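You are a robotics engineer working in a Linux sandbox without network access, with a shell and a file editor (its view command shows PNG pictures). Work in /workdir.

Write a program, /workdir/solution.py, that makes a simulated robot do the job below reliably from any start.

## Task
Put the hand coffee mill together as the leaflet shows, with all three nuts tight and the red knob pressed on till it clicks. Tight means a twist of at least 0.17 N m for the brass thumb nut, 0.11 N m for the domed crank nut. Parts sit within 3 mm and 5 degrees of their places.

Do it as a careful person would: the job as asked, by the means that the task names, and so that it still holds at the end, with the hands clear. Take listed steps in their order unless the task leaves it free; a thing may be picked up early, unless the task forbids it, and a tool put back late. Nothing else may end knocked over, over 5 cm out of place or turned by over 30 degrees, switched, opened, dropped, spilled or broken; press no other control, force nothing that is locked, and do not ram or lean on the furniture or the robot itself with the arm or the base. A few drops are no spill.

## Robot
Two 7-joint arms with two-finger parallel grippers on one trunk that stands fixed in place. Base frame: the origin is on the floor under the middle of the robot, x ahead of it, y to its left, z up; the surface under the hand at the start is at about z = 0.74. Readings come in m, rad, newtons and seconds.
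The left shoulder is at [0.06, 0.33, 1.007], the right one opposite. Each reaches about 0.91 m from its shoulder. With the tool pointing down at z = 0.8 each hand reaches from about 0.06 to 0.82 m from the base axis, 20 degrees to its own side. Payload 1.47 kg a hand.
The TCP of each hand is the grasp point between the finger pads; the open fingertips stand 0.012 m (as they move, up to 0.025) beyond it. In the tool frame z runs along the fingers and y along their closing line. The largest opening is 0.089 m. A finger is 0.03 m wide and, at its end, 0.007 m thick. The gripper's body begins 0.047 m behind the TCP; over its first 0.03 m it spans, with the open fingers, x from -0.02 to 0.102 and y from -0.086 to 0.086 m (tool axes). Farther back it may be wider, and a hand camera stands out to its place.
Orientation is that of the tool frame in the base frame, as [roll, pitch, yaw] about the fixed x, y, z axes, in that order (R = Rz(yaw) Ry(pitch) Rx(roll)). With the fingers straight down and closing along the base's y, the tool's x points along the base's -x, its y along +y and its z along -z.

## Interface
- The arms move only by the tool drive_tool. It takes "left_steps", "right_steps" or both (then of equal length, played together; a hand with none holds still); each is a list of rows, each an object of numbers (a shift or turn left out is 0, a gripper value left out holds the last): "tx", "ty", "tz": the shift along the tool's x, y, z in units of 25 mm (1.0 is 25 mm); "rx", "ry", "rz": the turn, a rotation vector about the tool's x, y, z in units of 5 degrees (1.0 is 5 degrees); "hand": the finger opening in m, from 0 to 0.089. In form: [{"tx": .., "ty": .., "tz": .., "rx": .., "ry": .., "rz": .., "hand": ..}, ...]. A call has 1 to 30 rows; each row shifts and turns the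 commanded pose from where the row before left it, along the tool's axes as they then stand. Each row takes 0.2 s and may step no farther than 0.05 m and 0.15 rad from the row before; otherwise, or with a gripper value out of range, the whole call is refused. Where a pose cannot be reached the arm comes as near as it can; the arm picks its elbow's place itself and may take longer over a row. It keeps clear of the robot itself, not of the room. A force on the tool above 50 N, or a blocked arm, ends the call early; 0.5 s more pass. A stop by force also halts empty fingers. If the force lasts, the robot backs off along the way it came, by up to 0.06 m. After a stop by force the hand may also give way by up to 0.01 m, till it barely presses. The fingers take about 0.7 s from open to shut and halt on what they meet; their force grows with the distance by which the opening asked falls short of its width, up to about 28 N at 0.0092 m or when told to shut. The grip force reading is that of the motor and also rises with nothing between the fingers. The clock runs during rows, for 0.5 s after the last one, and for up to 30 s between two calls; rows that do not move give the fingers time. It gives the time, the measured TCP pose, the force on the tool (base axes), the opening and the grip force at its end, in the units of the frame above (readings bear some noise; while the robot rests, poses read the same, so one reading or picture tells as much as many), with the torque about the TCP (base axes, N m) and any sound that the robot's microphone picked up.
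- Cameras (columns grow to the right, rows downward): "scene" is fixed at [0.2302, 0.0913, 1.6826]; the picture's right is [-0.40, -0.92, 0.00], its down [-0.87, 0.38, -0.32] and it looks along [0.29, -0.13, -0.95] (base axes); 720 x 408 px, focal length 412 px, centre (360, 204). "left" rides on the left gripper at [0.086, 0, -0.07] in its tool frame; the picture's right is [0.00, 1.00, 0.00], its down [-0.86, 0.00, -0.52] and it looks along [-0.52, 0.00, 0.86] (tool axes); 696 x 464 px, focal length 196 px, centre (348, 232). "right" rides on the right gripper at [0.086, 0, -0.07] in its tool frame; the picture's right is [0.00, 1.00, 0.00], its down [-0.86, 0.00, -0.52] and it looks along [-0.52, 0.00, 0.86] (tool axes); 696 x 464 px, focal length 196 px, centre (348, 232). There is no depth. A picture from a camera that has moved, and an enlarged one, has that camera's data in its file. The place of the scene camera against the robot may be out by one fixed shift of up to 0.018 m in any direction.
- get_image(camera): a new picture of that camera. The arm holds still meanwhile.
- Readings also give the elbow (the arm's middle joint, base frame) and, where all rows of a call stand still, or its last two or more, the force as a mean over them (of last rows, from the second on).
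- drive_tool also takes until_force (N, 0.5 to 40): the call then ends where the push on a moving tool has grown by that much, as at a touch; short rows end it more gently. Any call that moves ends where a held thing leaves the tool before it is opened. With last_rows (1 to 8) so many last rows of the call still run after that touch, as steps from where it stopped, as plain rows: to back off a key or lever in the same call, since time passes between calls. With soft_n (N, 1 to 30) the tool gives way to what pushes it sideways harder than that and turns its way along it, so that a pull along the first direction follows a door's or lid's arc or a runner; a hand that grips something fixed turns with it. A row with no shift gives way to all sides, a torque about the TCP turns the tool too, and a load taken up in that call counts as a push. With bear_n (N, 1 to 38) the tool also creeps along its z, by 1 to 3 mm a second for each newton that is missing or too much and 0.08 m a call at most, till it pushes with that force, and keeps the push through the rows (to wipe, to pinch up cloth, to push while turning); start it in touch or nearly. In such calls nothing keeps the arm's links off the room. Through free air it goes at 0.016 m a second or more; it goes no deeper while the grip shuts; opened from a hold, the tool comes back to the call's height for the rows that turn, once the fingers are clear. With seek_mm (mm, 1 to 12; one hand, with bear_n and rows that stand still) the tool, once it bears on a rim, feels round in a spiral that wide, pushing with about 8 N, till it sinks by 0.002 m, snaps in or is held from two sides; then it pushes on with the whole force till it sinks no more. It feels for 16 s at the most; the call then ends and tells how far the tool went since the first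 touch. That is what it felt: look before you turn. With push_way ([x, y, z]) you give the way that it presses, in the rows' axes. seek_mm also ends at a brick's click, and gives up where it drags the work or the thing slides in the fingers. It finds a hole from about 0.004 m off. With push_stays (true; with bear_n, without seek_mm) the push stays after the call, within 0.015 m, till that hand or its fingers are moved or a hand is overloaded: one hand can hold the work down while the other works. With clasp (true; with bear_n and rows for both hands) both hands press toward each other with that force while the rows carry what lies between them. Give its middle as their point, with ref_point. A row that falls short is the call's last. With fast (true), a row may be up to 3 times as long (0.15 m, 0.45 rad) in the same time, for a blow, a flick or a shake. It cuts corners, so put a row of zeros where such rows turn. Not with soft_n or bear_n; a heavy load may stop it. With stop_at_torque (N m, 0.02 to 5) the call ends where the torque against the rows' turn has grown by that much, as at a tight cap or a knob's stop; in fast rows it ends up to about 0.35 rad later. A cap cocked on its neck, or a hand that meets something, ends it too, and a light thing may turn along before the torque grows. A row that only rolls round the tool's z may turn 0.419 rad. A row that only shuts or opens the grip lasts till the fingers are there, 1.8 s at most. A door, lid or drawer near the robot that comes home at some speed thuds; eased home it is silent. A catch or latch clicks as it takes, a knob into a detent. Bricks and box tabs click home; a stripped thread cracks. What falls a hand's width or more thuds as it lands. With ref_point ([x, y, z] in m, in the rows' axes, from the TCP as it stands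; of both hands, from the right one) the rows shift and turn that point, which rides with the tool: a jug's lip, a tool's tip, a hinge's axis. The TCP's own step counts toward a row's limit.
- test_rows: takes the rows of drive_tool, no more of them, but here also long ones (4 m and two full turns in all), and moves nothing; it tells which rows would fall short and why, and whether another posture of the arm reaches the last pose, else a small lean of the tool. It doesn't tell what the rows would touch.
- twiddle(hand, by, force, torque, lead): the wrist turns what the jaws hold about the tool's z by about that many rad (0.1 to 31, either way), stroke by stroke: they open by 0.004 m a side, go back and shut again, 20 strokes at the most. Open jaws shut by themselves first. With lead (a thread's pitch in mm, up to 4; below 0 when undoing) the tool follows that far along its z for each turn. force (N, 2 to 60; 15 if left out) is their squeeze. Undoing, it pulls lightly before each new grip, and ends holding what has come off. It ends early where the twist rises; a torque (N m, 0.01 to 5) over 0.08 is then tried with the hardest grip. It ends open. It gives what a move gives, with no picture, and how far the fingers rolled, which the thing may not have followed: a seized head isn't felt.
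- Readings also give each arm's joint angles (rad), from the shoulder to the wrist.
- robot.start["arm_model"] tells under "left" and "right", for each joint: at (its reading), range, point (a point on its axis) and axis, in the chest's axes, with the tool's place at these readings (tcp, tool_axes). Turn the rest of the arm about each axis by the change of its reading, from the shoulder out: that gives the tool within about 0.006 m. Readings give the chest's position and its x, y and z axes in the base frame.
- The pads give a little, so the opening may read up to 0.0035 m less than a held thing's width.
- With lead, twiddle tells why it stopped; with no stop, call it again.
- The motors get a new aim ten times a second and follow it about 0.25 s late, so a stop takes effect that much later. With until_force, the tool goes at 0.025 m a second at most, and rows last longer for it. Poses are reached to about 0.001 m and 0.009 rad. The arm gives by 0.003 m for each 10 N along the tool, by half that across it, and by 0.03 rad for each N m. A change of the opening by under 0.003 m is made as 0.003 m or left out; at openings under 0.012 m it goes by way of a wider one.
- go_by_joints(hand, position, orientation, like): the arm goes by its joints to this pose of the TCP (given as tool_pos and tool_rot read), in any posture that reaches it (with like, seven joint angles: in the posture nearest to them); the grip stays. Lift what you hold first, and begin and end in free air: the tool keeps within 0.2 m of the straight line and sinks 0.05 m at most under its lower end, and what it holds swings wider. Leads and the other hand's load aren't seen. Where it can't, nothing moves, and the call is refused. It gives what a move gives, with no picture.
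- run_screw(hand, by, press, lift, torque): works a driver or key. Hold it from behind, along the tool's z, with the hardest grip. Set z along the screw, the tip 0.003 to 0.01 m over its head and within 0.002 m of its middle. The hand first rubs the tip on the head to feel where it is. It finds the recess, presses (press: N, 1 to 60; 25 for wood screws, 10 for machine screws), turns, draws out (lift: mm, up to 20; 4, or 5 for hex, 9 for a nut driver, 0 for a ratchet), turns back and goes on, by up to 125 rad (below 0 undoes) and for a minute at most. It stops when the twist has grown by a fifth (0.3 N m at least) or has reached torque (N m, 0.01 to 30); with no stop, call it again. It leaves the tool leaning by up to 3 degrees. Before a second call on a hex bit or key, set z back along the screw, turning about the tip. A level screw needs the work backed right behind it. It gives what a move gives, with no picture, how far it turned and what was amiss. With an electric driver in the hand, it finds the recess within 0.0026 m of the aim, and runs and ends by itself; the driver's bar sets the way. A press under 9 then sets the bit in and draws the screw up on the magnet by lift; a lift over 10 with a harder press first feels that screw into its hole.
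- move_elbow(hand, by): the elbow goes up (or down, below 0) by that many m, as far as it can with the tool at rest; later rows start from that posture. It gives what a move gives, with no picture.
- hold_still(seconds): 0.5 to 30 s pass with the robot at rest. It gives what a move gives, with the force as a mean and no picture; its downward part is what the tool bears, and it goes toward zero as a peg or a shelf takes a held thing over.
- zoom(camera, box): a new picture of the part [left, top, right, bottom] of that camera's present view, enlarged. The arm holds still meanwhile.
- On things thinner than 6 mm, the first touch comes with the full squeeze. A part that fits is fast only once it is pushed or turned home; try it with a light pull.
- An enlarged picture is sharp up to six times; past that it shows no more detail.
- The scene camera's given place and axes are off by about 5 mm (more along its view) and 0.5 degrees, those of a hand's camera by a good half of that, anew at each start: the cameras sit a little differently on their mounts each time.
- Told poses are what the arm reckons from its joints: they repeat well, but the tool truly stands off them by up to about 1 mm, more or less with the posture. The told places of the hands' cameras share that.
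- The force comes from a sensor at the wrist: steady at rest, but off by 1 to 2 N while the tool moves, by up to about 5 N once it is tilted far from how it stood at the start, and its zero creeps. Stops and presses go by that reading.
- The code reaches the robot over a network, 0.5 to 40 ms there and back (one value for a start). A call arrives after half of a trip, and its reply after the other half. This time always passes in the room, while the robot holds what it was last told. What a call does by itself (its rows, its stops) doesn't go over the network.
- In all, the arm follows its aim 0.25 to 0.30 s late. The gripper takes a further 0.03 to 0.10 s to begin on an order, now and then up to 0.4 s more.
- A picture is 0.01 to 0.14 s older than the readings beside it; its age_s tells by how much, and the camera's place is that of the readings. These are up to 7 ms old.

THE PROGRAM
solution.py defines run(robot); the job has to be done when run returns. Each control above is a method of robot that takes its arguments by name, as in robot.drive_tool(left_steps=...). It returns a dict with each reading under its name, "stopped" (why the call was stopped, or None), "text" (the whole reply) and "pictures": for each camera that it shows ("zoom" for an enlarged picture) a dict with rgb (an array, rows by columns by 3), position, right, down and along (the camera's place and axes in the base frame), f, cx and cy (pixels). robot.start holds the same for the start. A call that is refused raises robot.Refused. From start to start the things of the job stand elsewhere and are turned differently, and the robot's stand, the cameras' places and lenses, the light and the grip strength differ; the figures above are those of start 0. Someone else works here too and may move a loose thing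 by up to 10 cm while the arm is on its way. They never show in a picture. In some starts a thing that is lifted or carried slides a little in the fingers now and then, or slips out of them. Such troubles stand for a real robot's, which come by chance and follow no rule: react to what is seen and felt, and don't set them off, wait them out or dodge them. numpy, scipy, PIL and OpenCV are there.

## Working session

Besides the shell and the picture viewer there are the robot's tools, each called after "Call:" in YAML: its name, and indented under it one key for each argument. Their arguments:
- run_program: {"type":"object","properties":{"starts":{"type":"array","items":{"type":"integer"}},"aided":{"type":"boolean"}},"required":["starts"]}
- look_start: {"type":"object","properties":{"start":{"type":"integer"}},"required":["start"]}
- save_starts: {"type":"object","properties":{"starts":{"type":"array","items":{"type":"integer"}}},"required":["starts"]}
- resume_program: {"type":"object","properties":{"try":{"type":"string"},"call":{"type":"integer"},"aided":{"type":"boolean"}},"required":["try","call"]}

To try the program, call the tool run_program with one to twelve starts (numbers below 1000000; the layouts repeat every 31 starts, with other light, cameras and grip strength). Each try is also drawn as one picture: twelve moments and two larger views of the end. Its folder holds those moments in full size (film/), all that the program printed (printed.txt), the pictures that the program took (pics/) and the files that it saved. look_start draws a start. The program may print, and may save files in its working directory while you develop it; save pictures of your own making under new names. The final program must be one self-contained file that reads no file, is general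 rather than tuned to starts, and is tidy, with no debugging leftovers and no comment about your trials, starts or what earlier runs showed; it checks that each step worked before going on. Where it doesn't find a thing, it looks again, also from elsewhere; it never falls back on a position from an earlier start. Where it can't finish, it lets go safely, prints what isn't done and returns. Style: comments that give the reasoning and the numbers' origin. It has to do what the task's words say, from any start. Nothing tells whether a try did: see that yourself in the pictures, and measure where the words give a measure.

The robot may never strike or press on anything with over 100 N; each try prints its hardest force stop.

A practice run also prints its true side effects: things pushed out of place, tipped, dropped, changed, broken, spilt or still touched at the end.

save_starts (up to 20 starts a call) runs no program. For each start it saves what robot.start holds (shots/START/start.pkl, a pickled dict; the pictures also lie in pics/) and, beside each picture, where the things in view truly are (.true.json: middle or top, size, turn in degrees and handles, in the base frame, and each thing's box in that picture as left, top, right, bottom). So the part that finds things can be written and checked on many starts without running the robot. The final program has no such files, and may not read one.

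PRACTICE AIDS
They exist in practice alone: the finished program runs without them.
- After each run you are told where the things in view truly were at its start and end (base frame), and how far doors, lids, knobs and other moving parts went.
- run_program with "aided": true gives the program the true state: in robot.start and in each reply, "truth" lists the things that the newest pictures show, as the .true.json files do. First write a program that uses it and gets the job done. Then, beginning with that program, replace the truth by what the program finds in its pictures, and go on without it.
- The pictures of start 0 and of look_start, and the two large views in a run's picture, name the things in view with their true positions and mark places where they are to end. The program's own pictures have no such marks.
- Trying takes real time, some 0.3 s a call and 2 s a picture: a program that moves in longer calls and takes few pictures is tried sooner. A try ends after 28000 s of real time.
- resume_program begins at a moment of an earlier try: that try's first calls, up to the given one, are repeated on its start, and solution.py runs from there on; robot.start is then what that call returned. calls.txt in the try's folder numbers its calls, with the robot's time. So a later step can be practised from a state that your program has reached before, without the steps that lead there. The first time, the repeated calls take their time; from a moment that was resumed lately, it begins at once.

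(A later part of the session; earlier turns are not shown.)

```bash
cd /workdir; cat dev/p7_bench.py
```

```text
# ---------------------------------------------------------------- keeping track of the bench

SMALL_PARTS = [drawer, ring, hopper, thumb_nut, thumb_nut, bush, cover, collar, crank, domed_nut, knob]
WIDE = [174, 40, 522, 302]         # the part of a hand's picture that looks down and is not hidden by the hand
ALL_ROUND = deg(np.arange(0, 360, 45))
DRAWER_WAY = Solid((-195, -58, 10), (-HALF_BOX, 58, 60))      # room for drawer and fingers before the slot


class Bench(Hands):
    """Finds the mill and the parts, and fetches parts from among the others."""

    def part(self, kind, number=0):
        return [part for part in self.parts if part.kind is kind][number]

    def vantage(self, eye, arm=None, facing=0):
        """Brings a camera to `eye`, looking straight down, with the hand on the side away from `facing`.

        Gives its arm, or None if none gets there.
        """
        bearings = deg([0, -15, 15, -30, 30, -50, 50])
        poses = [Pose(eye - R @ CAMERA.p, R) for R in (attitude(facing + b, deg(30)) for b in bearings)]
        try:
            arm, pose, q = self.best(poses, WIDE_OPEN, 0 * UP, arms=arm and [arm], extra=np.abs(bearings))
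        except Trouble:
            return None
        self.travel(arm, pose, q)
        return arm

    def calibrate(self, arm):
        """Finds how the arm's camera sits, first by its own fingers and then by parallax on the mill."""
        best = 0
        for x, y in ((430, 60), (400, -20), (460, 140)):      # other places give other backgrounds
            self.travel(arm, Pose([x, y * arm.sign, 1000], attitude(0, deg(35))))
            views = []
            for width in (16, WIDE_OPEN):
                arm.grip(width)
                views.append(arm.picture([203, 230, 493, 423]))
            camera, support = camera_from_fingers(views)
            log("camera", arm.side, camera.p, spin_of(CAMERA.R.T @ camera.R) * 1000, "sup %.2f" % support)  # DEV
            if support > best:
                arm.camera, best = camera, support
            if best > 0.55:
                break
        if self.mill is None:
            self.find_mill(arm)
        lid = np.mgrid[-55:56:6, -55:56:6, LID:LID + 1].reshape(3, -1).T
        tools, sights, tints, yaws = [], [], [], []
        for x, y, z in ((-90, -70, 300), (-50, 40, 165), (0, -40, 165), (0, 70, 300)):
            if self.vantage(self.mill.outward([x, y * arm.sign, LID + z]), arm):
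                view = arm.look(self.mill.outward(LID * UP), 70)
                pose, support = fit([view], BOX, self.mill, [5, 5, 5, 0, 0, 0.03], search=9, pivot=LID * UP, first=2.5)
                log("parallax", pose.p, "sup %.2f" % support); show("par", view, (BOX, pose))  # DEV
                if support > SURE:
                    tools.append(view.tool)
                    yaws.append(pose.yaw)
                    sights.append(view.eye.inward(pose.outward(LID * UP)))
                    tints.append(view.tint(pose.outward(lid[np.hypot(lid[:, 0], lid[:, 1]) > 28])))
        if len(sights) < 3:
            self.mill = None
            raise Trouble("the mill was not seen well enough")
        arm.camera, error = camera_from_parallax(arm.camera, tools, sights)
        arm.wood = tints[0]
        log("camera", arm.camera.p, spin_of(CAMERA.R.T @ arm.camera.R) * 1000, "error %.2f" % error)  # DEV
        place = np.mean([(tool @ arm.camera).outward(sight) for tool, sight in zip(tools, sights)], 0)
        self.mill = self.room = Pose([*place[:2], BENCH], yawed(np.mean(yaws)))

    def stack(self):
        """The shape of the mill as far as it is put together, without what is hidden or free to turn."""
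        fitted = [part for part in self.parts if part.seat]
        left_out = (ring, crank, knob) if any(part.kind is hopper for part in fitted) else ()
        return BOX + [Moved(piece, part.seat) for part in fitted if part.kind not in left_out for piece in part.kind.shape]

    def move_mill(self, pose):
        self.mill = pose
        for part in self.parts:
            if part.seat:
                part.pose = pose @ part.seat

    def settle(self, part, seat):
        """Notes that the part is fitted."""
        part.seat, part.pose, part.lost = seat, self.mill @ seat, False

    def fit_mill(self, view, pose):
        """The mill's pose near this one, and its support. Its round parts tell the place, but not the yaw."""
        shape = self.stack()
        slid = slide_search(view, shape, [pose], np.eye(3)[:2], 7)[0][1]
        return max((fit([view], shape, start, [3, 3, 0, 0, 0, 0.02], search=2)
                    for start in (slid, turn_search(view, shape, slid, deg(8)))), key=lambda result: result[1])

    def find_mill(self, arm):
        """Looks for the mill from high above, across the bench."""
        kind = Kind("mill", self.stack(), WOOD, MILL_HULL, tilts=(0,))
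        for x, y in ((560, -35), (560, -200), (560, 130), (400, -35), (680, -35)):
            if self.vantage([x, y, BENCH + 410], arm):
                view = arm.picture(WIDE)
                show("wide", view)  # DEV
                # The drawer's slot faces the robot, and the box looks alike from all four sides.
                for _, (match, pose) in zip(range(3), Chart(view).matches(kind, kind.stances[0], deg(35))):
                    close = arm.look(pose.outward(LID * UP), 80)
                    pose, support = self.fit_mill(close, pose)
                    log("mill?", pose.p, round(np.degrees(pose.yaw), 1), "match %.2f sup %.2f" % (match, support)); show("mill", close, (kind.shape, pose))  # DEV
                    if support > SURE + 0.05:
                        self.room = self.room or pose
                        return self.move_mill(pose)
        raise Trouble("the mill is not to be seen")

    def locate(self, view):
        """Measures the mill anew, as it slides a little whenever it is worked on."""
        pose, support = self.fit_mill(view, self.mill)
        log("mill", pose.p, pose.p - self.mill.p, round(np.degrees(pose.yaw), 1), "sup %.2f" % support); show("mill", view, (self.stack(), pose))  # DEV
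        if support < SURE:
            raise Trouble("the mill is not where it was")
        self.move_mill(pose)

    def over_mill(self, point):
        return np.abs(self.mill.inward(point)[:2]).max() < HALF_BOX + 20

    def vacancy(self, *but):
        """A test of whether a point is within this job's part of the bench, and not inside a known thing."""
        solids = self.things(*but)

        def vacant(point):
            x, y, _ = self.room.inward(point)
            return -480 < x < 260 and abs(y) < 440 and min(solid.distance(point) for solid in solids) > 5
        return vacant

    def survey(self):
        """Calibrates each arm and lets it look over its side of the bench."""
        self.busy, self.parts, sightings = self.busy or self.arms[0], [], []
        kinds = SMALL_PARTS + [rest]
        for arm in self.arms[::-1]:
            self.calibrate(arm)
            for x, y in ((-30, 220), (-290, 130)):
                if self.vantage(self.mill.outward([x, y * arm.sign, 340]), arm):
                    chart = Chart(arm.picture(WIDE))
                    show("survey", chart.view)  # DEV
                    vacant = self.vacancy()
                    for kind in dict.fromkeys(kinds):
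                        sightings += chart.sightings(kind, kind.stances[0], lambda p: vacant(np.r_[p[:2], BENCH + 5]))
        self.parts = [Part(kind, pose or self.mill, lost=not pose) for kind, pose in zip(kinds, assign(sightings, kinds))]
        # The spindle shows little from above; it stands in its rest, whose base is 12 mm thick.
        stand = self.parts[-1]
        self.parts.append(Part(spindle, stand.pose + 12 * UP, stand.lost))
        self.search_all()

    def inspect(self, part, point):
        """Looks at what lies round `point` from above and from two sides. Gives the part's pose there, and its support."""
        kind, views = part.kind, []
        near = [solid for other in self.loose() if np.linalg.norm(other.middle - point) < 130 for solid in other.solids()]
        near += [Moved(piece, self.mill) for piece in self.stack() if np.linalg.norm((self.mill.p - point)[:2]) < 170]
        # The sides away from the mill come first. The hand turns toward the point, or a finger would hide it.
        sides = sorted(deg([0, 55, -55, 100, -100]), key=lambda facing: heading(facing) @ (point - self.mill.p))
        for offset, facing in [(0, 0)] + [(150, facing) for facing in sides]:
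            eye = point - offset * heading(facing) + (200 + kind.radius) * UP
            arm = self.vantage(eye, facing=facing / 2) or self.vantage(eye + 80 * UP, facing=facing / 2)
            if arm:
                views.append(arm.look(point, kind.radius + 30))
                views[-1].screens = near
            if len(views) == 3:
                break
        if len(views) < 2:
            return None, 0
        pose, support = identify(views, kind, point, part.pose)
        [show("insp", view, (kind.shape, pose)) for view in views]  # DEV
        for view in views:
            view.screens = []      # they are drawn too large for a part that lies right beside them
        middle, colour = pose.outward(kind.middle), max(likeness(view, kind, pose) for view in views)
        log("inspect", kind.name, middle, "tilt %.0f sup %.2f colour %.2f" % (np.degrees(pose.tilt), support, colour))  # DEV
        taken = any(np.linalg.norm(other.middle - middle) < 8 for other in self.parts if other.kind.tint == kind.tint and not other.lost)
        return pose, support * (colour > 0.3 and not taken)

    def scan(self, part, place):
        """Scores and middles, best first, of what looks like the part in a wide picture above `place`."""
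        kind, eye = part.kind, np.array([min(place[0], self.room.p[0] + 40), place[1], BENCH + 330])
        arm = self.vantage(eye) or self.vantage(eye + [-40, 0, 70])
        if arm is None:
            return []
        arm.grip(WIDE_OPEN)
        view, found, aloft = arm.picture(WIDE), [], []
        show("search", view)  # DEV
        bench, mill = Chart(view), Chart(view, self.mill.p)
        vacant = self.vacancy(*[self.part(rest)] * (kind is spindle))
        heights = [LID] + [z for z, under in ((140, hopper), (170, crank)) if self.part(under).seat]
        for stance in kind.stances:
            if not 0.1 < abs(stance.R[2, 2]) < 0.995:              # stances in between look enough like these
                found += bench.sightings(kind, stance, lambda p: vacant(p + 8 * UP))
                for height in heights if np.linalg.norm((eye - self.mill.p)[:2]) < 200 else ():
                    aloft += mill.sightings(kind, stance + height * UP, lambda p: self.over_mill(p) and vacant(p + 8 * UP))
        if kind is spindle:
            found += [(score, kind, pose + 12 * UP) for score, _, pose in bench.sightings(rest, rest.stances[0], vacant)]
        found += sorted(aloft, key=lambda entry: -entry[0])[:2]       # the mill's many edges must not crowd out the bench
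        return sorted(((score, pose.outward(kind.middle)) for score, _, pose in found), key=lambda entry: -entry[0])

    def leads(self, part):
        """Points where a lost part may be: round where it was last, then all over the bench, the faint ones last."""
        last, faint = part.middle, []
        if self.over_mill(last):
            yield last
        places = [self.room.outward([x, y, 0]) for x in (-300, -130, 40) for y in (-230, 0, 230)]
        for place in [last] + sorted(places, key=lambda place: np.linalg.norm(place - last)):
            found = self.scan(part, place)[:8]
            log("search", part.kind.name, *["%.2f %s" % (s, p.round()) for s, p in found[:4]])  # DEV
            yield from (point for k, (score, point) in enumerate(found[:4]) if score > (0.48 if k or faint else 0.3))
            if place is last:
                yield np.r_[last[:2], BENCH + part.kind.middle[2]]
            faint += found
        yield from (point for _, point in sorted(faint, key=lambda entry: -entry[0])[:16])

    def search(self, part):
        """Follows the leads till one is convincing; if none is, the best of them is given a try."""
        kind, tried, best, most = part.kind, [], None, SURE + 0.05
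        # The mill's own straight edges give the drawer or the crank a support of up to a half.
        enough = 0.53 if kind.folds == 1 else SURE + 0.12
        for point in self.leads(part):
            if all(np.linalg.norm(point - other) > 12 for other in tried):
                tried.append(point)
                pose, support = self.inspect(part, point)
                on_mill = support and self.over_mill(pose.outward(kind.middle))
                if support > (enough if on_mill and kind.folds == 1 else most):
                    best, most = pose, support
                if most > enough:
                    break
        if best is None:
            raise Trouble(f"the {kind.name} is not to be seen")
        part.pose, part.lost = best, False
        if kind is spindle and abs(best.p[2] - BENCH - 12) < 6 and not part.lying:
            self.part(rest).pose, self.part(rest).lost = best - 12 * UP, False

    def search_all(self):
        for part in self.parts:
            if part.lost and part.kind is not rest:
                self.search(part)

    def spots(self, part, yaws=ALL_ROUND, tilt=None):
        """Poses on clear places of the bench, with the part at one of these yaws and as it lies now, or at `tilt`."""
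        kind, R = part.kind, yawed(-part.pose.yaw) @ part.pose.R
        if tilt is not None:
            R = spin(unit(np.cross(UP, R[:, 2])) * (tilt - part.pose.tilt)) @ R
        stance = kind.resting(R)
        grid = self.room.outward(np.mgrid[-380:-119:15, -240:241:15, 12:13].reshape(3, -1).T)
        room = np.min([solid.distance(grid) for solid in self.things(part) + [DRAWER_WAY.at(self.mill)]], 0)
        room -= np.linalg.norm(stance.outward(kind.skin)[:, :2], axis=1).max()
        worth, poses = np.minimum(room, 55) - 0.03 * np.linalg.norm(grid - [450, 0, BENCH], axis=1), []
        for _ in range(3):
            k = worth.argmax()
            if room[k] > 12:
                poses += [Pose([*grid[k, :2], 0], yawed(yaw)) @ stance for yaw in yaws]
            worth[np.linalg.norm(grid - grid[k], axis=1) < 80] = -np.inf
        return poses

    def set_down(self, arm, goals):
        goal, q = self.choose(arm, goals, HOVER * UP)
        tool = goal @ arm.held.inverse()
        self.travel(arm, tool + HOVER * UP, q)
        arm.move(tool + 10 * UP, step=5, until_force=5)
        if not arm.stopped:
            arm.move(tool - 50 * UP, step=2, until_force=3)
        part = arm.load
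        self.release(arm, HOVER * UP)
        part.pose = goal
        part.lost = goal.tilt > 0.1        # it may tip or roll

    def set_aside(self, part, yaws=ALL_ROUND):
        """Moves the part to a clear place, if the fingers can get at it."""
        goals = self.spots(part, yaws)
        plan = goals and self.plan(part, goals, HOVER * UP, part.kind.grasps)
        if plan:
            self.set_down(self.pick(part, *plan), goals)
        return bool(plan)

    def drag(self, part):
        """Draws a part that the fingers cannot get round toward the open, under their shut tips."""
        kind, solids = part.kind, self.things(part)
        skin = part.pose.outward(kind.skin) + 3 * UP
        room = lambda shift: min(20, *(solid.distance(skin + shift).min() for solid in solids))
        ways = [50 * heading(a) for a in deg(np.arange(0, 360, 22.5))]
        worth = lambda way: 5 * min(room(k * way) for k in (0.2, 0.5)) + room(way) + 0.2 * way @ unit([450, 0, BENCH] - part.middle)
        # They press over its middle, or else where a grasp has its place. In a hollow part they sink in and hook it.
        poses = []
        for point in [part.middle] + [part.pose.outward(grasp.pivot) for grasp in kind.grasps]:
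            above = point + np.arange(80, -20, -1.0)[:, None] * UP
            for top in above[np.any([solid.holds(above) for solid in part.solids()], 0)][:1]:
                poses += [fingertip(top, bearing, lean) for lean in deg([20, 35, 50]) for bearing in deg(np.arange(0, 360, 12))]
        way = max(ways, key=worth)
        arm, pose, q = self.best(poses, 0, HOVER * UP + way, part, extra=np.arange(len(poses)) // 90 * 3)
        log("drag", kind.name, way, pose.p)  # DEV
        self.travel(arm, pose + HOVER * UP + way, q)
        arm.grip(0)
        part.lost = True
        arm.move(pose + 12 * UP, step=5, until_force=4)
        arm.move(arm.aim - 40 * UP, step=2, until_force=2)
        arm.drive([arm.aim + k * way for k in np.linspace(0, 1, 20)], bear_n=4, push_way=(-UP @ arm.aim.R).tolist())
        arm.move(arm.aim + HOVER * UP, step=10)
        part.pose = part.pose + way

    def topple(self, part):
        """Tips a flat part that stands on edge, held by its faces, till it falls on its underside. Tells whether there was room."""
        slab, way = part.solids()[0], unit(-part.pose.R[:, 2] * [1, 1, 0])
        tips, width = slab.pose.p + (slab.half[1] - 10) * UP, 2 * slab.half[2] + 10
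        foot = np.r_[(slab.pose.p + slab.half[2] * way)[:2], BENCH]
        roll = Pose([0, 0, 0]).turned(deg(45) * np.cross(UP, way), foot) + 6 * UP
        bearing = wrap(np.arctan2(way[1], way[0]) + np.pi / 2, np.pi)      # of the two, the one that points away from the robot
        ends = [roll @ Pose(tips - tip_reach(width) * R[:, 2], R) for R in (attitude(bearing, lean) for lean in deg([0, 20, 40]))]
        try:
            arm, end, q = self.best(ends, width, roll.inverse(), part)
        except Trouble:
            return False
        start = roll.inverse() @ end
        self.travel(arm, start + HOVER * UP, q)
        arm.grip(width)
        part.lost = True
        arm.move(start, step=5, until_force=4)
        arm.grip(0)
        arm.move(end, step=2, until_force=8)
        arm.grip(width)
        arm.move(arm.aim - 30 * arm.aim.R[:, 2], step=5)
        arm.move(arm.aim + HOVER * UP, step=10)
        arm.move(start + (HOVER + 20) * UP)
        return True

    def stand_up(self, part):
        """Brings a fallen part upright, or nearer to that. Tells whether there was a way.

        Over the bench one hand can lean by about 90 degrees. For more, the part goes to the other hand;
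        one that is too small for two hands is first laid on its side.
        """
        kind, pose = part.kind, part.pose
        if kind in (cover, collar) and pose.tilt > 1.3 or kind.folds == 1 and abs(pose.R[2, 1]) > 0.9:
            return self.topple(part)
        for tilt in (0, deg(15), None, deg(30), deg(90), deg(105)):        # let go at a small tilt, it drops onto its base
            if tilt is None:
                for grasp in kind.grasps[::-1]:
                    plan = self.plan(part, kind.alike(pose), HOVER * UP, [grasp])
                    if plan and self.counter_holds(kind, grasp, plan[2]):
                        self.set_down(self.hand_over(self.pick(part, *plan)), self.spots(part, tilt=0))
                        return True
            elif 0.3 < pose.tilt - tilt < 1.7:
                # On its side it may drop the last bit, so that the fingers need no room under it.
                goals = [goal + 10 * (tilt > 1) * UP for goal in self.spots(part, tilt=tilt)]
                plan = goals and self.plan(part, goals, HOVER * UP, kind.grasps)
                if plan:
                    self.set_down(self.pick(part, *plan), goals)
                    part.lost = True
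                    return True
        return False

    def loose(self):
        return [part for part in self.parts if part.kind is not rest and not part.seat and not part.lost]

    def fetch(self, part, goals, way):
        """Picks the part up so that it can go to one of the goals, and gives the arm that has it.

        If no hold serves, the part is first stood up, or moved and turned. If it is hemmed in, a loose
        neighbour is moved, or it is dragged away from a fixed one. Only the knob's seat leaves room for a level hand.
        """
        kind = part.kind
        for _ in range(8):
            self.search_all()
            plan = (kind is knob or not part.lying) and self.plan(part, goals, way, kind.grasps[:1])
            if plan:
                return self.pick(part, *plan)
            if part.lying and part.pose.tilt > 2 * (kind is knob) and self.stand_up(part):
                continue
            if self.set_aside(part, ALL_ROUND if kind.folds > 2 or part.lying else goals[0].yaw + deg([0, -45, 45])):
                continue
            near = sorted((other for other in self.loose() if other is not part),
                          key=lambda other: np.linalg.norm(other.middle - part.middle))
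            if not (self.plan(part, kind.alike(part.pose), HOVER * UP, kind.grasps, *near) and any(map(self.set_aside, near[:3]))):
                self.drag(part)
        raise Trouble(f"the fingers cannot get at the {kind.name}")
```

```bash
cd /workdir; ls runs/052_start198/ov | head -60; cat dev/p8_job.py
```

```text
001_wide.jpg
001_wide.pkl
002_mill.jpg
002_mill.pkl
003_par.jpg
003_par.pkl
004_par.jpg
004_par.pkl
005_par.jpg
005_par.pkl
006_par.jpg
006_par.pkl
007_survey.jpg
007_survey.pkl
008_survey.jpg
008_survey.pkl
009_par.jpg
009_par.pkl
010_par.jpg
010_par.pkl
011_par.jpg
011_par.pkl
012_par.jpg
012_par.pkl
013_survey.jpg
013_survey.pkl
014_survey.jpg
014_survey.pkl
015_look.jpg
015_look.pkl
016_wide.jpg
016_wide.pkl
017_mill.jpg
017_mill.pkl
018_search.jpg
018_search.pkl
019_insp.jpg
019_insp.pkl
020_insp.jpg
020_insp.pkl
021_insp.jpg
021_insp.pkl
022_insp.jpg
022_insp.pkl
023_insp.jpg
023_insp.pkl
024_insp.jpg
024_insp.pkl
025_look.jpg
025_look.pkl
026_look.jpg
026_look.pkl
027_held.jpg
027_held.pkl
028_look.jpg
028_look.pkl
029_look.jpg
029_look.pkl
030_wide.jpg
030_wide.pkl


# ---------------------------------------------------------------- the job

CRANK_YAW = deg(-90)               # the leaflet shows the crank toward the right
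# Tightening takes up the 6 degrees of play between spindle and crank. So the crank is stopped that much
# short of its place, and turning it on to there leaves both square.
STOP_YAW = CRANK_YAW + deg(6)
PIN = np.array([CRANK_LENGTH, 0, 10])      # where the knob sits on the crank


class Job(Bench):
    """The steps of the leaflet. Each may be called again after a trouble, and then goes on where it was."""

    def enter_drawer(self):
        """Leads the drawer into its slot by its front."""
        part, out = self.part(drawer), -self.mill.R[:, 0]
        x, y, z = self.mill.inward(part.pose.outward([TRAY, 0, 0]))
        if x > -HALF_BOX and abs(y) < 6 and abs(z - PLATE) < 6 and not part.lying:      # it was let go in the slot
            return
        for other in self.loose():
            if other is not part and DRAWER_WAY.at(self.mill).distance(other.pose.outward(other.kind.skin)).min() < 0:
                self.set_aside(other)
        # The fingers stay 24 mm clear of the box; 74 mm further out the tray's end is clear of it too.
        # The slot leaves 1.5 mm in height, and the touch on the plate tips the tray's end up a little.
        seat = Pose([-HALF_BOX - 24, 0, PLATE + 1.5], spin([0, 0.012, 0]))
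        arm = self.fetch(part, [self.mill @ seat], 74 * out + 5 * UP)
        self.travel(arm, self.mill @ seat @ arm.held.inverse() + 74 * out + 90 * UP)
        self.gauge(arm)
        self.locate(arm.look(self.mill.outward([-60, 0, 90]), 95))
        before = self.mill @ seat @ arm.held.inverse() + 74 * out
        arm.move(before + 70 * UP)
        arm.move(before + 8 * UP, step=5, until_force=4)
        arm.move(before - 12 * UP, step=1.2, until_force=2)       # the plate tells the height
        rise = arm.tool.p[2] - before.p[2] + 0.5
        log("plate", rise, arm.force - arm.idle_force)  # DEV
        if not arm.stopped or abs(rise) > 8:
            raise Trouble("the drawer did not come down on the plate")
        arm.drive([before + rise * UP, before + rise * UP - 3 * out])
        self.insert(arm, self.mill @ seat + rise * UP, 74 * out, slack=32)
        arm.move(arm.aim - 4 * UP, step=1, until_force=2)
        self.release(arm, 45 * out)

    def push_drawer(self):
        """Pushes the drawer's front, 8 mm thick, against the box, with the fingers astride its knob."""
        part, out, R = self.part(drawer), -self.mill.R[:, 0], attitude(self.mill.yaw, deg(30))
        corner = R @ [15.5, 0, tip_reach(34) + 1]                 # the fingers' foremost edge
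        home = Pose(self.mill.outward([-HALF_BOX - 8, 0, PLATE + 22]) - corner, R)
        gap = -HALF_BOX - self.mill.inward(part.pose.p)[0]
        arm, start, q = self.best([home + (gap + 32) * out], 34, HOVER * UP, part)
        if np.linalg.norm(arm.aim.p - start.p) > 50 or np.abs(arm.aim.R - R).max() > 0.5:
            self.travel(arm, start + HOVER * UP, q)
        arm.grip(34)
        arm.move(start, step=5, until_force=4)
        for force in (2.5, 4.5):
            arm.move(home - 6 * out, step=2, until_force=force)
            front = arm.tool.p + corner
            if (arm.tool.p - home.p) @ out < 1:
                break
        arm.move(arm.aim + 20 * out)
        arm.move(arm.aim + 90 * UP)
        self.locate(arm.look(self.mill.outward([-20, 0, 70]), 85))
        gap = -HALF_BOX - 8 - self.mill.inward(front)[0]
        log("drawer", self.mill.inward(front))  # DEV
        if gap > 1.5:
            part.pose = self.mill @ Pose([-HALF_BOX - gap, 0, PLATE])
            raise Trouble("the drawer is not home")
        self.settle(part, Pose([-HALF_BOX, 0, PLATE]))

    def sits(self, part, seat):
        """Whether the part is known to be on this seat; one that slips may drop right onto it."""
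        gap, folds = (self.mill @ seat).inverse() @ part.pose, part.kind.folds
        if not part.lost and np.linalg.norm(gap.p) < 2.8 and gap.tilt < deg(5) and abs(wrap(gap.yaw, 2 * np.pi / folds)) < deg(8):
            self.settle(part, self.mill.inverse() @ part.pose if folds == 1 else seat)
        return bool(part.seat)

    def put(self, part, seat, depth):
        """Lowers a part onto its seat (in the mill's frame); it meets the mill `depth` above that."""
        if part.seat or self.sits(part, seat):
            return
        kind, rise = part.kind, depth + 9
        arm = self.fetch(part, kind.alike(self.mill @ seat), rise * UP)
        goal, q = self.choose(arm, kind.alike(self.mill @ seat), rise * UP)
        seat, tool = self.mill.inverse() @ goal, goal @ arm.held.inverse()
        # From a little way back, the camera sees both part and seat, so its errors cancel.
        back = grip_frame(tool, goal)[:, 0] * -(arm.grasp.width / 2 + 25)
        self.travel(arm, tool + (rise + 8) * UP - back, q)
        self.gauge(arm)
        view = arm.look((arm.tool @ arm.held).p + back / 2, 55)
        view.screens = [solid.at(arm.tool @ arm.held) for solid in kind.hull]
        self.locate(view)
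        goal = self.mill @ seat
        arm.move(goal @ arm.held.inverse() + rise * UP)
        try:
            arm.move(goal @ arm.held.inverse() + (depth + 3) * UP, step=4, until_force=5)
            self.insert(arm, goal, rise * UP, slack=min(depth / 3, 4.5))       # it may have slid in the fingers
        finally:
            if part.lost:                  # it slipped right above its seat, so the search begins there
                part.pose = goal
        self.release(arm, (rise + 10) * UP)
        view = arm.look(goal.outward(kind.middle), kind.radius + 20)
        # The crank may turn with the spindle, and droops on it.
        pose, support = fit([view], kind.shape, turn_search(view, kind.shape, goal, 0.3) if kind is crank else goal,
                            [2, 2, 2, 0, 0.04 * (kind is crank), 0.02], frame=goal.R)
        log("after", kind.name, pose.p - goal.p, "sup %.2f" % support); show("after", view, (kind.shape, pose))  # DEV
        if support < SURE:
            part.pose, part.lost = goal, True
            raise Trouble(f"the {kind.name} is not on its seat")
        self.settle(part, seat)

    def screw(self, part, low, torque, rub):
        """Turns a nut down until its underside is at `low` (mill's frame) and it bears the torque.

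        Beside the hopper the wrist can turn only part of a circle. So between gripped strokes, which
        feel for the torque, the open fingers spin the nut: each in turn rubs along its side,
        with the hand shifted by `rub`.
        """
        kind, seat, seen = part.kind, self.mill.outward(low) + 2 * UP, [part.pose]
        opening = kind.grasps[0].opening
        arm, hold, bearings, q = self.stroke(part, seat)
        at = lambda bearing: Pose(seat, yawed(bearing)) @ hold

        def centre():
            """Follows the nut, as the mill creeps under the strokes."""
            view = arm.look(seen[-1].outward(kind.middle), 25)
            pose, support = fit([view], kind.shape, seen[-1], [2, 2, 2, 0, 0, 0], search=6)
            log("nut", self.mill.inward(pose.p), "sup %.2f" % support); show("nut", view, (kind.shape, pose))  # DEV
            if support > SURE:
                seen.append(pose)
                seat[:2] = pose.p[:2]

        self.travel(arm, at(bearings[0]) + 25 * UP, q)
        arm.grip(opening)
        centre()
        arm.move(at(bearings[0]), step=4, until_force=5)
        ahead, aside = heading(bearings[0]), heading(bearings[0] + np.pi / 2)
        cycle = [(3, 1), (-5, 1), (-13, 1), (-13, 0), (-13, -1), (-5, -1), (3, -1), (11, -1), (11, 0), (11, 1)]
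        # The arm follows a good row late, so even a short stroke is cut into ten rows or more.
        bearings, stops = np.linspace(bearings[0], bearings[-1], max(len(bearings), 10)), []
        for _ in range(30):
            arm.drive([at(bearing) for bearing in bearings], hand=0, stop_at_torque=torque)
            stops.append("torque grew" in (arm.stopped or ""))
            reached = np.argmin([np.linalg.norm(at(bearing).R - arm.aim.R) for bearing in bearings])
            arm.grip(30)
            arm.drive([at(bearing) for bearing in bearings[reached::-1]])
            centre()
            if sum(stops[-4:]) == 3:       # a single stop may come from a knock
                break
            if not any(stops[-2:]):
                arm.drive([at(bearings[0]) + 11 * ahead + rub * k * aside for k in (0, 1)])
                arm.drive([at(bearings[0]) + a * ahead + rub * k * aside for a, k in cycle * 3])
                arm.drive([at(bearings[0]) + a * ahead for a in (11, 0)])
        arm.grip(opening)
        arm.move(arm.aim + 40 * UP, step=10)
        # A camera overhead tells a height to about 3 mm; a nut that jams at once stays 6 to 9 mm up.
        if sum(stops[-4:]) < 3 or min(pose.p[2] for pose in seen) > BENCH + low[2] + 4.5:
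            raise Trouble(f"the {kind.name} does not get tight")
        self.settle(part, Pose(low))
        self.move_mill(self.mill + (seat - part.pose.p) * [1, 1, 0])

    def fit_thumb_nut(self, number):
        # The nut rests on the stud's thread 6 mm above the hopper's ear.
        part, low = self.part(thumb_nut, number), STUDS[number] + (LID + EAR - 1) * UP
        self.put(part, Pose(low + 6 * UP), 7)
        self.screw(part, low, 0.24, 4.5)          # 0.17 N m and a margin for the sensor

    def overlook(self, height):
        """Brings a camera above the spindle, as little above `height` as it can."""
        for extra in (0, 50, 100):
            arm = self.vantage(self.mill.outward((height + extra) * UP))
            if arm:
                return arm
        raise Trouble("no camera gets above the spindle")

    def hexagon_yaw(self):
        """How the spindle's hexagon is turned against the mill, as seen from straight above."""
        arm, top = self.overlook(SPINDLE_TIP + 125), self.mill.outward(HEXAGON_TOP * UP)
        view, corners = arm.look(top, 15), [6 * heading(k * np.pi / 3) for k in range(7)]
        poses = [Pose(top, yawed(yaw)) for yaw in deg(np.arange(0, 60, 3))]
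        scores, poses = zip(*slide_search(view, [Lines(*zip(corners, corners[1:]))], poses, np.eye(3)[:2], 4)[:-1])
        # The match has a broad peak, so its mean is taken.
        yaw = np.angle(np.exp([6j * pose.yaw for pose in poses]) @ np.square(scores - np.min(scores))) / 6
        log("hexagon", np.degrees(yaw), poses[0].p - top, np.array(scores)[::3]); show("hex", view, ([Lines(*zip(corners, corners[1:]))], Pose(poses[0].p, yawed(yaw))))  # DEV
        return yaw - self.mill.yaw

    def fit_crank(self):
        # It goes on a little short of where it will be stopped; turning the domed nut takes it on to there.
        yaw = STOP_YAW + deg(8) + (self.hexagon_yaw() - STOP_YAW - deg(8)) % deg(60)
        self.put(self.part(crank), Pose([0, 0, CRANK_SEAT], yawed(yaw)), 25)

    def crank_yaw(self):
        """Measures the mill and which way its crank points."""
        arm, part = self.overlook(380), self.part(crank)
        view = arm.look(self.mill.outward(150 * UP), 105)
        self.locate(view)
        shape = CRANK_ARM
        if self.part(knob).seat:
            shape = shape + [Moved(piece, Pose(PIN)) for piece in KNOB]
        poses = [self.mill @ Pose([0, 0, CRANK_SEAT], yawed(yaw)) for yaw in deg(np.arange(0, 360, 2))]
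        pose, support = fit([view], shape, slide_search(view, shape, poses, np.eye(3)[:2], 2)[0][1], [1, 1, 0, 0, 0, 0.03])
        log("crank at", np.degrees(pose.yaw - self.mill.yaw), self.mill.inward(pose.p), "sup %.2f" % support); show("crank", view, (shape, pose))  # DEV
        if support < SURE:
            raise Trouble("the crank is not to be seen")
        self.settle(part, self.mill.inverse() @ pose)
        if self.part(knob).seat:
            self.settle(self.part(knob), part.seat @ Pose(PIN))
        return part.seat.yaw

    def block_crank(self):
        """Sets the shut fingers of one hand where the crank's end is to stop, so that the spindle cannot turn."""
        place = self.mill @ Pose([0, 0, CRANK_SEAT], yawed(STOP_YAW))
        point, way = place.outward([CRANK_LENGTH, -9.55, 3.5]), -70 * place.R[:, 1]
        poses = [Pose(point - 26 * R[:, 2], R) for R in
                 (attitude(self.mill.yaw + deg(bearing), deg(lean)) for lean in (80, 70) for bearing in (10, 0, 20))]
        arm, pose, q = self.best(poses, 0, way, self.part(crank), arms=self.arms[1:], extra=0.5 * np.arange(6))
        self.travel(arm, pose + way, q)
        arm.grip(0)
        arm.move(pose, step=4, until_force=4)
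        self.helper, self.busy = arm, None

    def relieve_helper(self):
        if self.busy:
            self.park(self.busy)
        arm, self.busy, self.helper = self.helper, self.helper, None
        arm.move(arm.aim - 70 * arm.aim.R[:, 2] * [1, 1, 0], step=10)

    def fit_domed_nut(self):
        part, low = self.part(domed_nut), (CRANK_SEAT + 10.5) * UP
        self.put(part, Pose(low + 9 * UP), 6)
        self.block_crank()
        self.screw(part, low, 0.18, 7)            # 0.11 N m and a margin; the spindle has play
        self.settle(self.part(crank), Pose([0, 0, CRANK_SEAT], yawed(STOP_YAW)))
        self.relieve_helper()

    def place_knob(self):
        """Sets the knob on the crank's pin, where it rests about 3 mm above its seat."""
        part, lever = self.part(knob), self.part(crank)
        self.crank_yaw()
        if not part.lost and np.linalg.norm(part.pose.p - lever.pose.outward(PIN)) < 6:      # it slipped onto the pin
            return self.settle(part, lever.seat @ Pose(PIN))
        goals = knob.alike(lever.pose @ Pose(PIN))
        arm = self.fetch(part, goals, 35 * UP)
        goal, q = self.choose(arm, goals, 35 * UP)
        self.travel(arm, goal @ arm.held.inverse() + 35 * UP, q)
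        self.gauge(arm)
        view = arm.look(goal.p + 35 * UP, 45)
        view.screens = [solid.at(arm.tool @ arm.held) for solid in knob.hull]
        pose, support = fit([view], CRANK_ARM, lever.pose, [2, 2, 0, 0, 0, 0], search=3)
        log("pin", pose.p - lever.pose.p, "sup %.2f" % support); show("pin", view, (CRANK_ARM, pose))  # DEV
        if support > SURE:                 # the fingers may hide the pin; then the look from above serves
            goal = goal + (pose.p - lever.pose.p)
        arm.move(goal @ arm.held.inverse() + 30 * UP)
        try:
            arm.move(goal @ arm.held.inverse() + 20 * UP, step=4, until_force=4)
            self.insert(arm, goal, 35 * UP, slack=5)
        finally:
            if part.lost:
                part.pose = goal
        self.release(arm, 50 * UP)
        self.settle(part, self.mill.inverse() @ goal)

    def press_knob(self):
        """The knob slides in the grip before it clicks, so the shut fingers press on its top."""
        part = self.part(knob)
        if not part.seat:
            self.place_knob()
        top = part.pose.outward(knob.top * UP)
        poses = [fingertip(top, bearing, deg(25)) for bearing in deg(np.arange(-60, 61, 15))]     # a leaning hand reaches farther
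        arm, tool, q = self.best(poses, 0, 40 * UP, part)
        self.travel(arm, tool + 40 * UP, q)
        arm.grip(WIDE_OPEN)
        view = arm.look(part.middle, 30)
        pose, support = fit([view], KNOB, Pose(part.pose.p + 3 * UP), [3, 3, 1, 0.03, 0.03, 0], search=6)
        log("knob", pose.p - part.pose.p, "sup %.2f colour %.2f" % (support, likeness(view, knob, pose))); show("knob", view, (KNOB, pose))  # DEV
        if support < SURE or likeness(view, knob, pose) < 0.1:
            part.seat, part.lost = None, True
            raise Trouble("the knob is not on its pin")
        tool = tool + (pose.outward(knob.top * UP) - top) * [1, 1, 0]
        arm.grip(0)
        arm.move(tool + 40 * UP)
        arm.move(tool + 8 * UP, step=5, until_force=4)
        arm.move(tool - 8 * UP, step=2, until_force=3)
        for force in (8, 12, 15, 18, 21, 24, 27, 30):             # no harder than it takes, as the mill could tip
            arm.drive([arm.aim] * 8, bear_n=force, push_way=(-UP @ arm.aim.R).tolist())
            clicked = "heard: snap" in arm.text
            if clicked:
                break
        arm.move(arm.aim + 40 * UP, step=4)
        if not clicked:
            raise Trouble("the knob did not click")

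    def set_crank(self):
        """Turns the crank by its knob to where the leaflet shows it."""
        part, grasp = self.part(knob), knob.grasps[0]
        for _ in range(4):
            turn = wrap(CRANK_YAW - self.crank_yaw())
            if abs(turn) < deg(2):
                return
            holds = [pose @ grasp.hold(0, deg(30)) + 10 * UP for pose in knob.alike(part.pose)]
            arm, tool, q = self.best(holds, grasp.opening, 40 * UP, part)
            self.travel(arm, tool + 40 * UP, q)
            arm.grip(grasp.opening)
            arm.move(tool, step=4, until_force=4)
            arm.grip(0)
            arm.move(tool.turned(np.clip(turn, -0.3, 0.3) * UP, self.mill.p), step=2, until_force=4)
            arm.grip(grasp.opening)
            arm.move(arm.aim + 40 * UP, step=10)
        raise Trouble("the crank does not stay at its place")

    def clear_hands(self):
        """Lifts the working hand off the work, takes the helping hand away and puts down what is held."""
        arm = self.busy
        if arm:
            if not arm.load and 4 < arm.width < 80:
                arm.grip(arm.width + 6)
            if arm.tool.p[2] < BENCH + 270:
                arm.move(arm.aim + HOVER * UP, step=5, until_force=10)
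        if self.helper:
            self.relieve_helper()
        for arm in (arm for arm in self.arms if arm.load):
            # The place that it came from suits this hold in any case, but the spindle would have to find its rest.
            self.set_down(arm, self.spots(arm.load) + [arm.load.pose] * (arm.load.kind is not spindle))

    def recover(self, doubt):
        """After a trouble, finds the mill and all lost parts anew; in `doubt`, also the parts that lay round the hand."""
        near = [part for part in self.loose() if doubt and self.busy and np.linalg.norm(part.middle - self.busy.tool.p) < 150]
        self.clear_hands()
        if self.parts:
            self.find_mill(self.busy or self.arms[1])
            self.search_all()
            for part in near:
                part.lost = True
                self.search(part)

    def steps(self):
        put = lambda kind, z, depth, yaw=0: lambda: self.put(self.part(kind), Pose([0, 0, z], yawed(yaw)), depth)
        return [("find the mill and its parts", self.survey),
                ("lead the drawer into its slot", self.enter_drawer),
                ("push the drawer home", self.push_drawer),
                ("put the ring burr in", put(ring, LID - POCKET_DEPTH, 13)),
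                ("stand the spindle in", put(spindle, SPINDLE_FOOT, 41)),
                ("put the hopper on", put(hopper, LID, 99, deg(-45))),
                ("tighten the first thumb nut", lambda: self.fit_thumb_nut(0)),
                ("tighten the second thumb nut", lambda: self.fit_thumb_nut(1)),
                ("put the bush on", put(bush, 126, 58)),
                ("put the cover on", put(cover, 135, 49)),
                ("put the collar on", put(collar, 149, 35)),
                ("put the crank on", self.fit_crank),
                ("tighten the domed nut", self.fit_domed_nut),
                ("press the knob on", self.press_knob),
                ("turn the crank to its place", self.set_crank)]


def run(robot):
    job = Job(robot)
    job, first = begin(robot)  # DEV
    steps = job.steps()
    steps = steps[first:]  # DEV
    troubles = 0
    while steps and troubles < 7:
        name, step = steps[0]
        try:
            if troubles:
                job.recover(doubt=troubles == 3)
            save(job, len(job.steps()) - len(steps))  # DEV
            step()
            steps, troubles = steps[1:], 0
        except Exception as trouble:       # whatever went wrong, the way on is to look anew
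            print(f"{name}: {trouble}")
            log("TROUBLE", name, trouble, "" if isinstance(trouble, Trouble) else "CRASH " + __import__("traceback").format_exc())  # DEV
            troubles += 1
    try:
        if steps:
            job.clear_hands()
        if job.busy:
            job.park(job.busy)
    except Exception as trouble:
        print(f"clearing the hands: {trouble}")
    print("not done: " + "; ".join(name for name, _ in steps) if steps else "the mill is put together")
```

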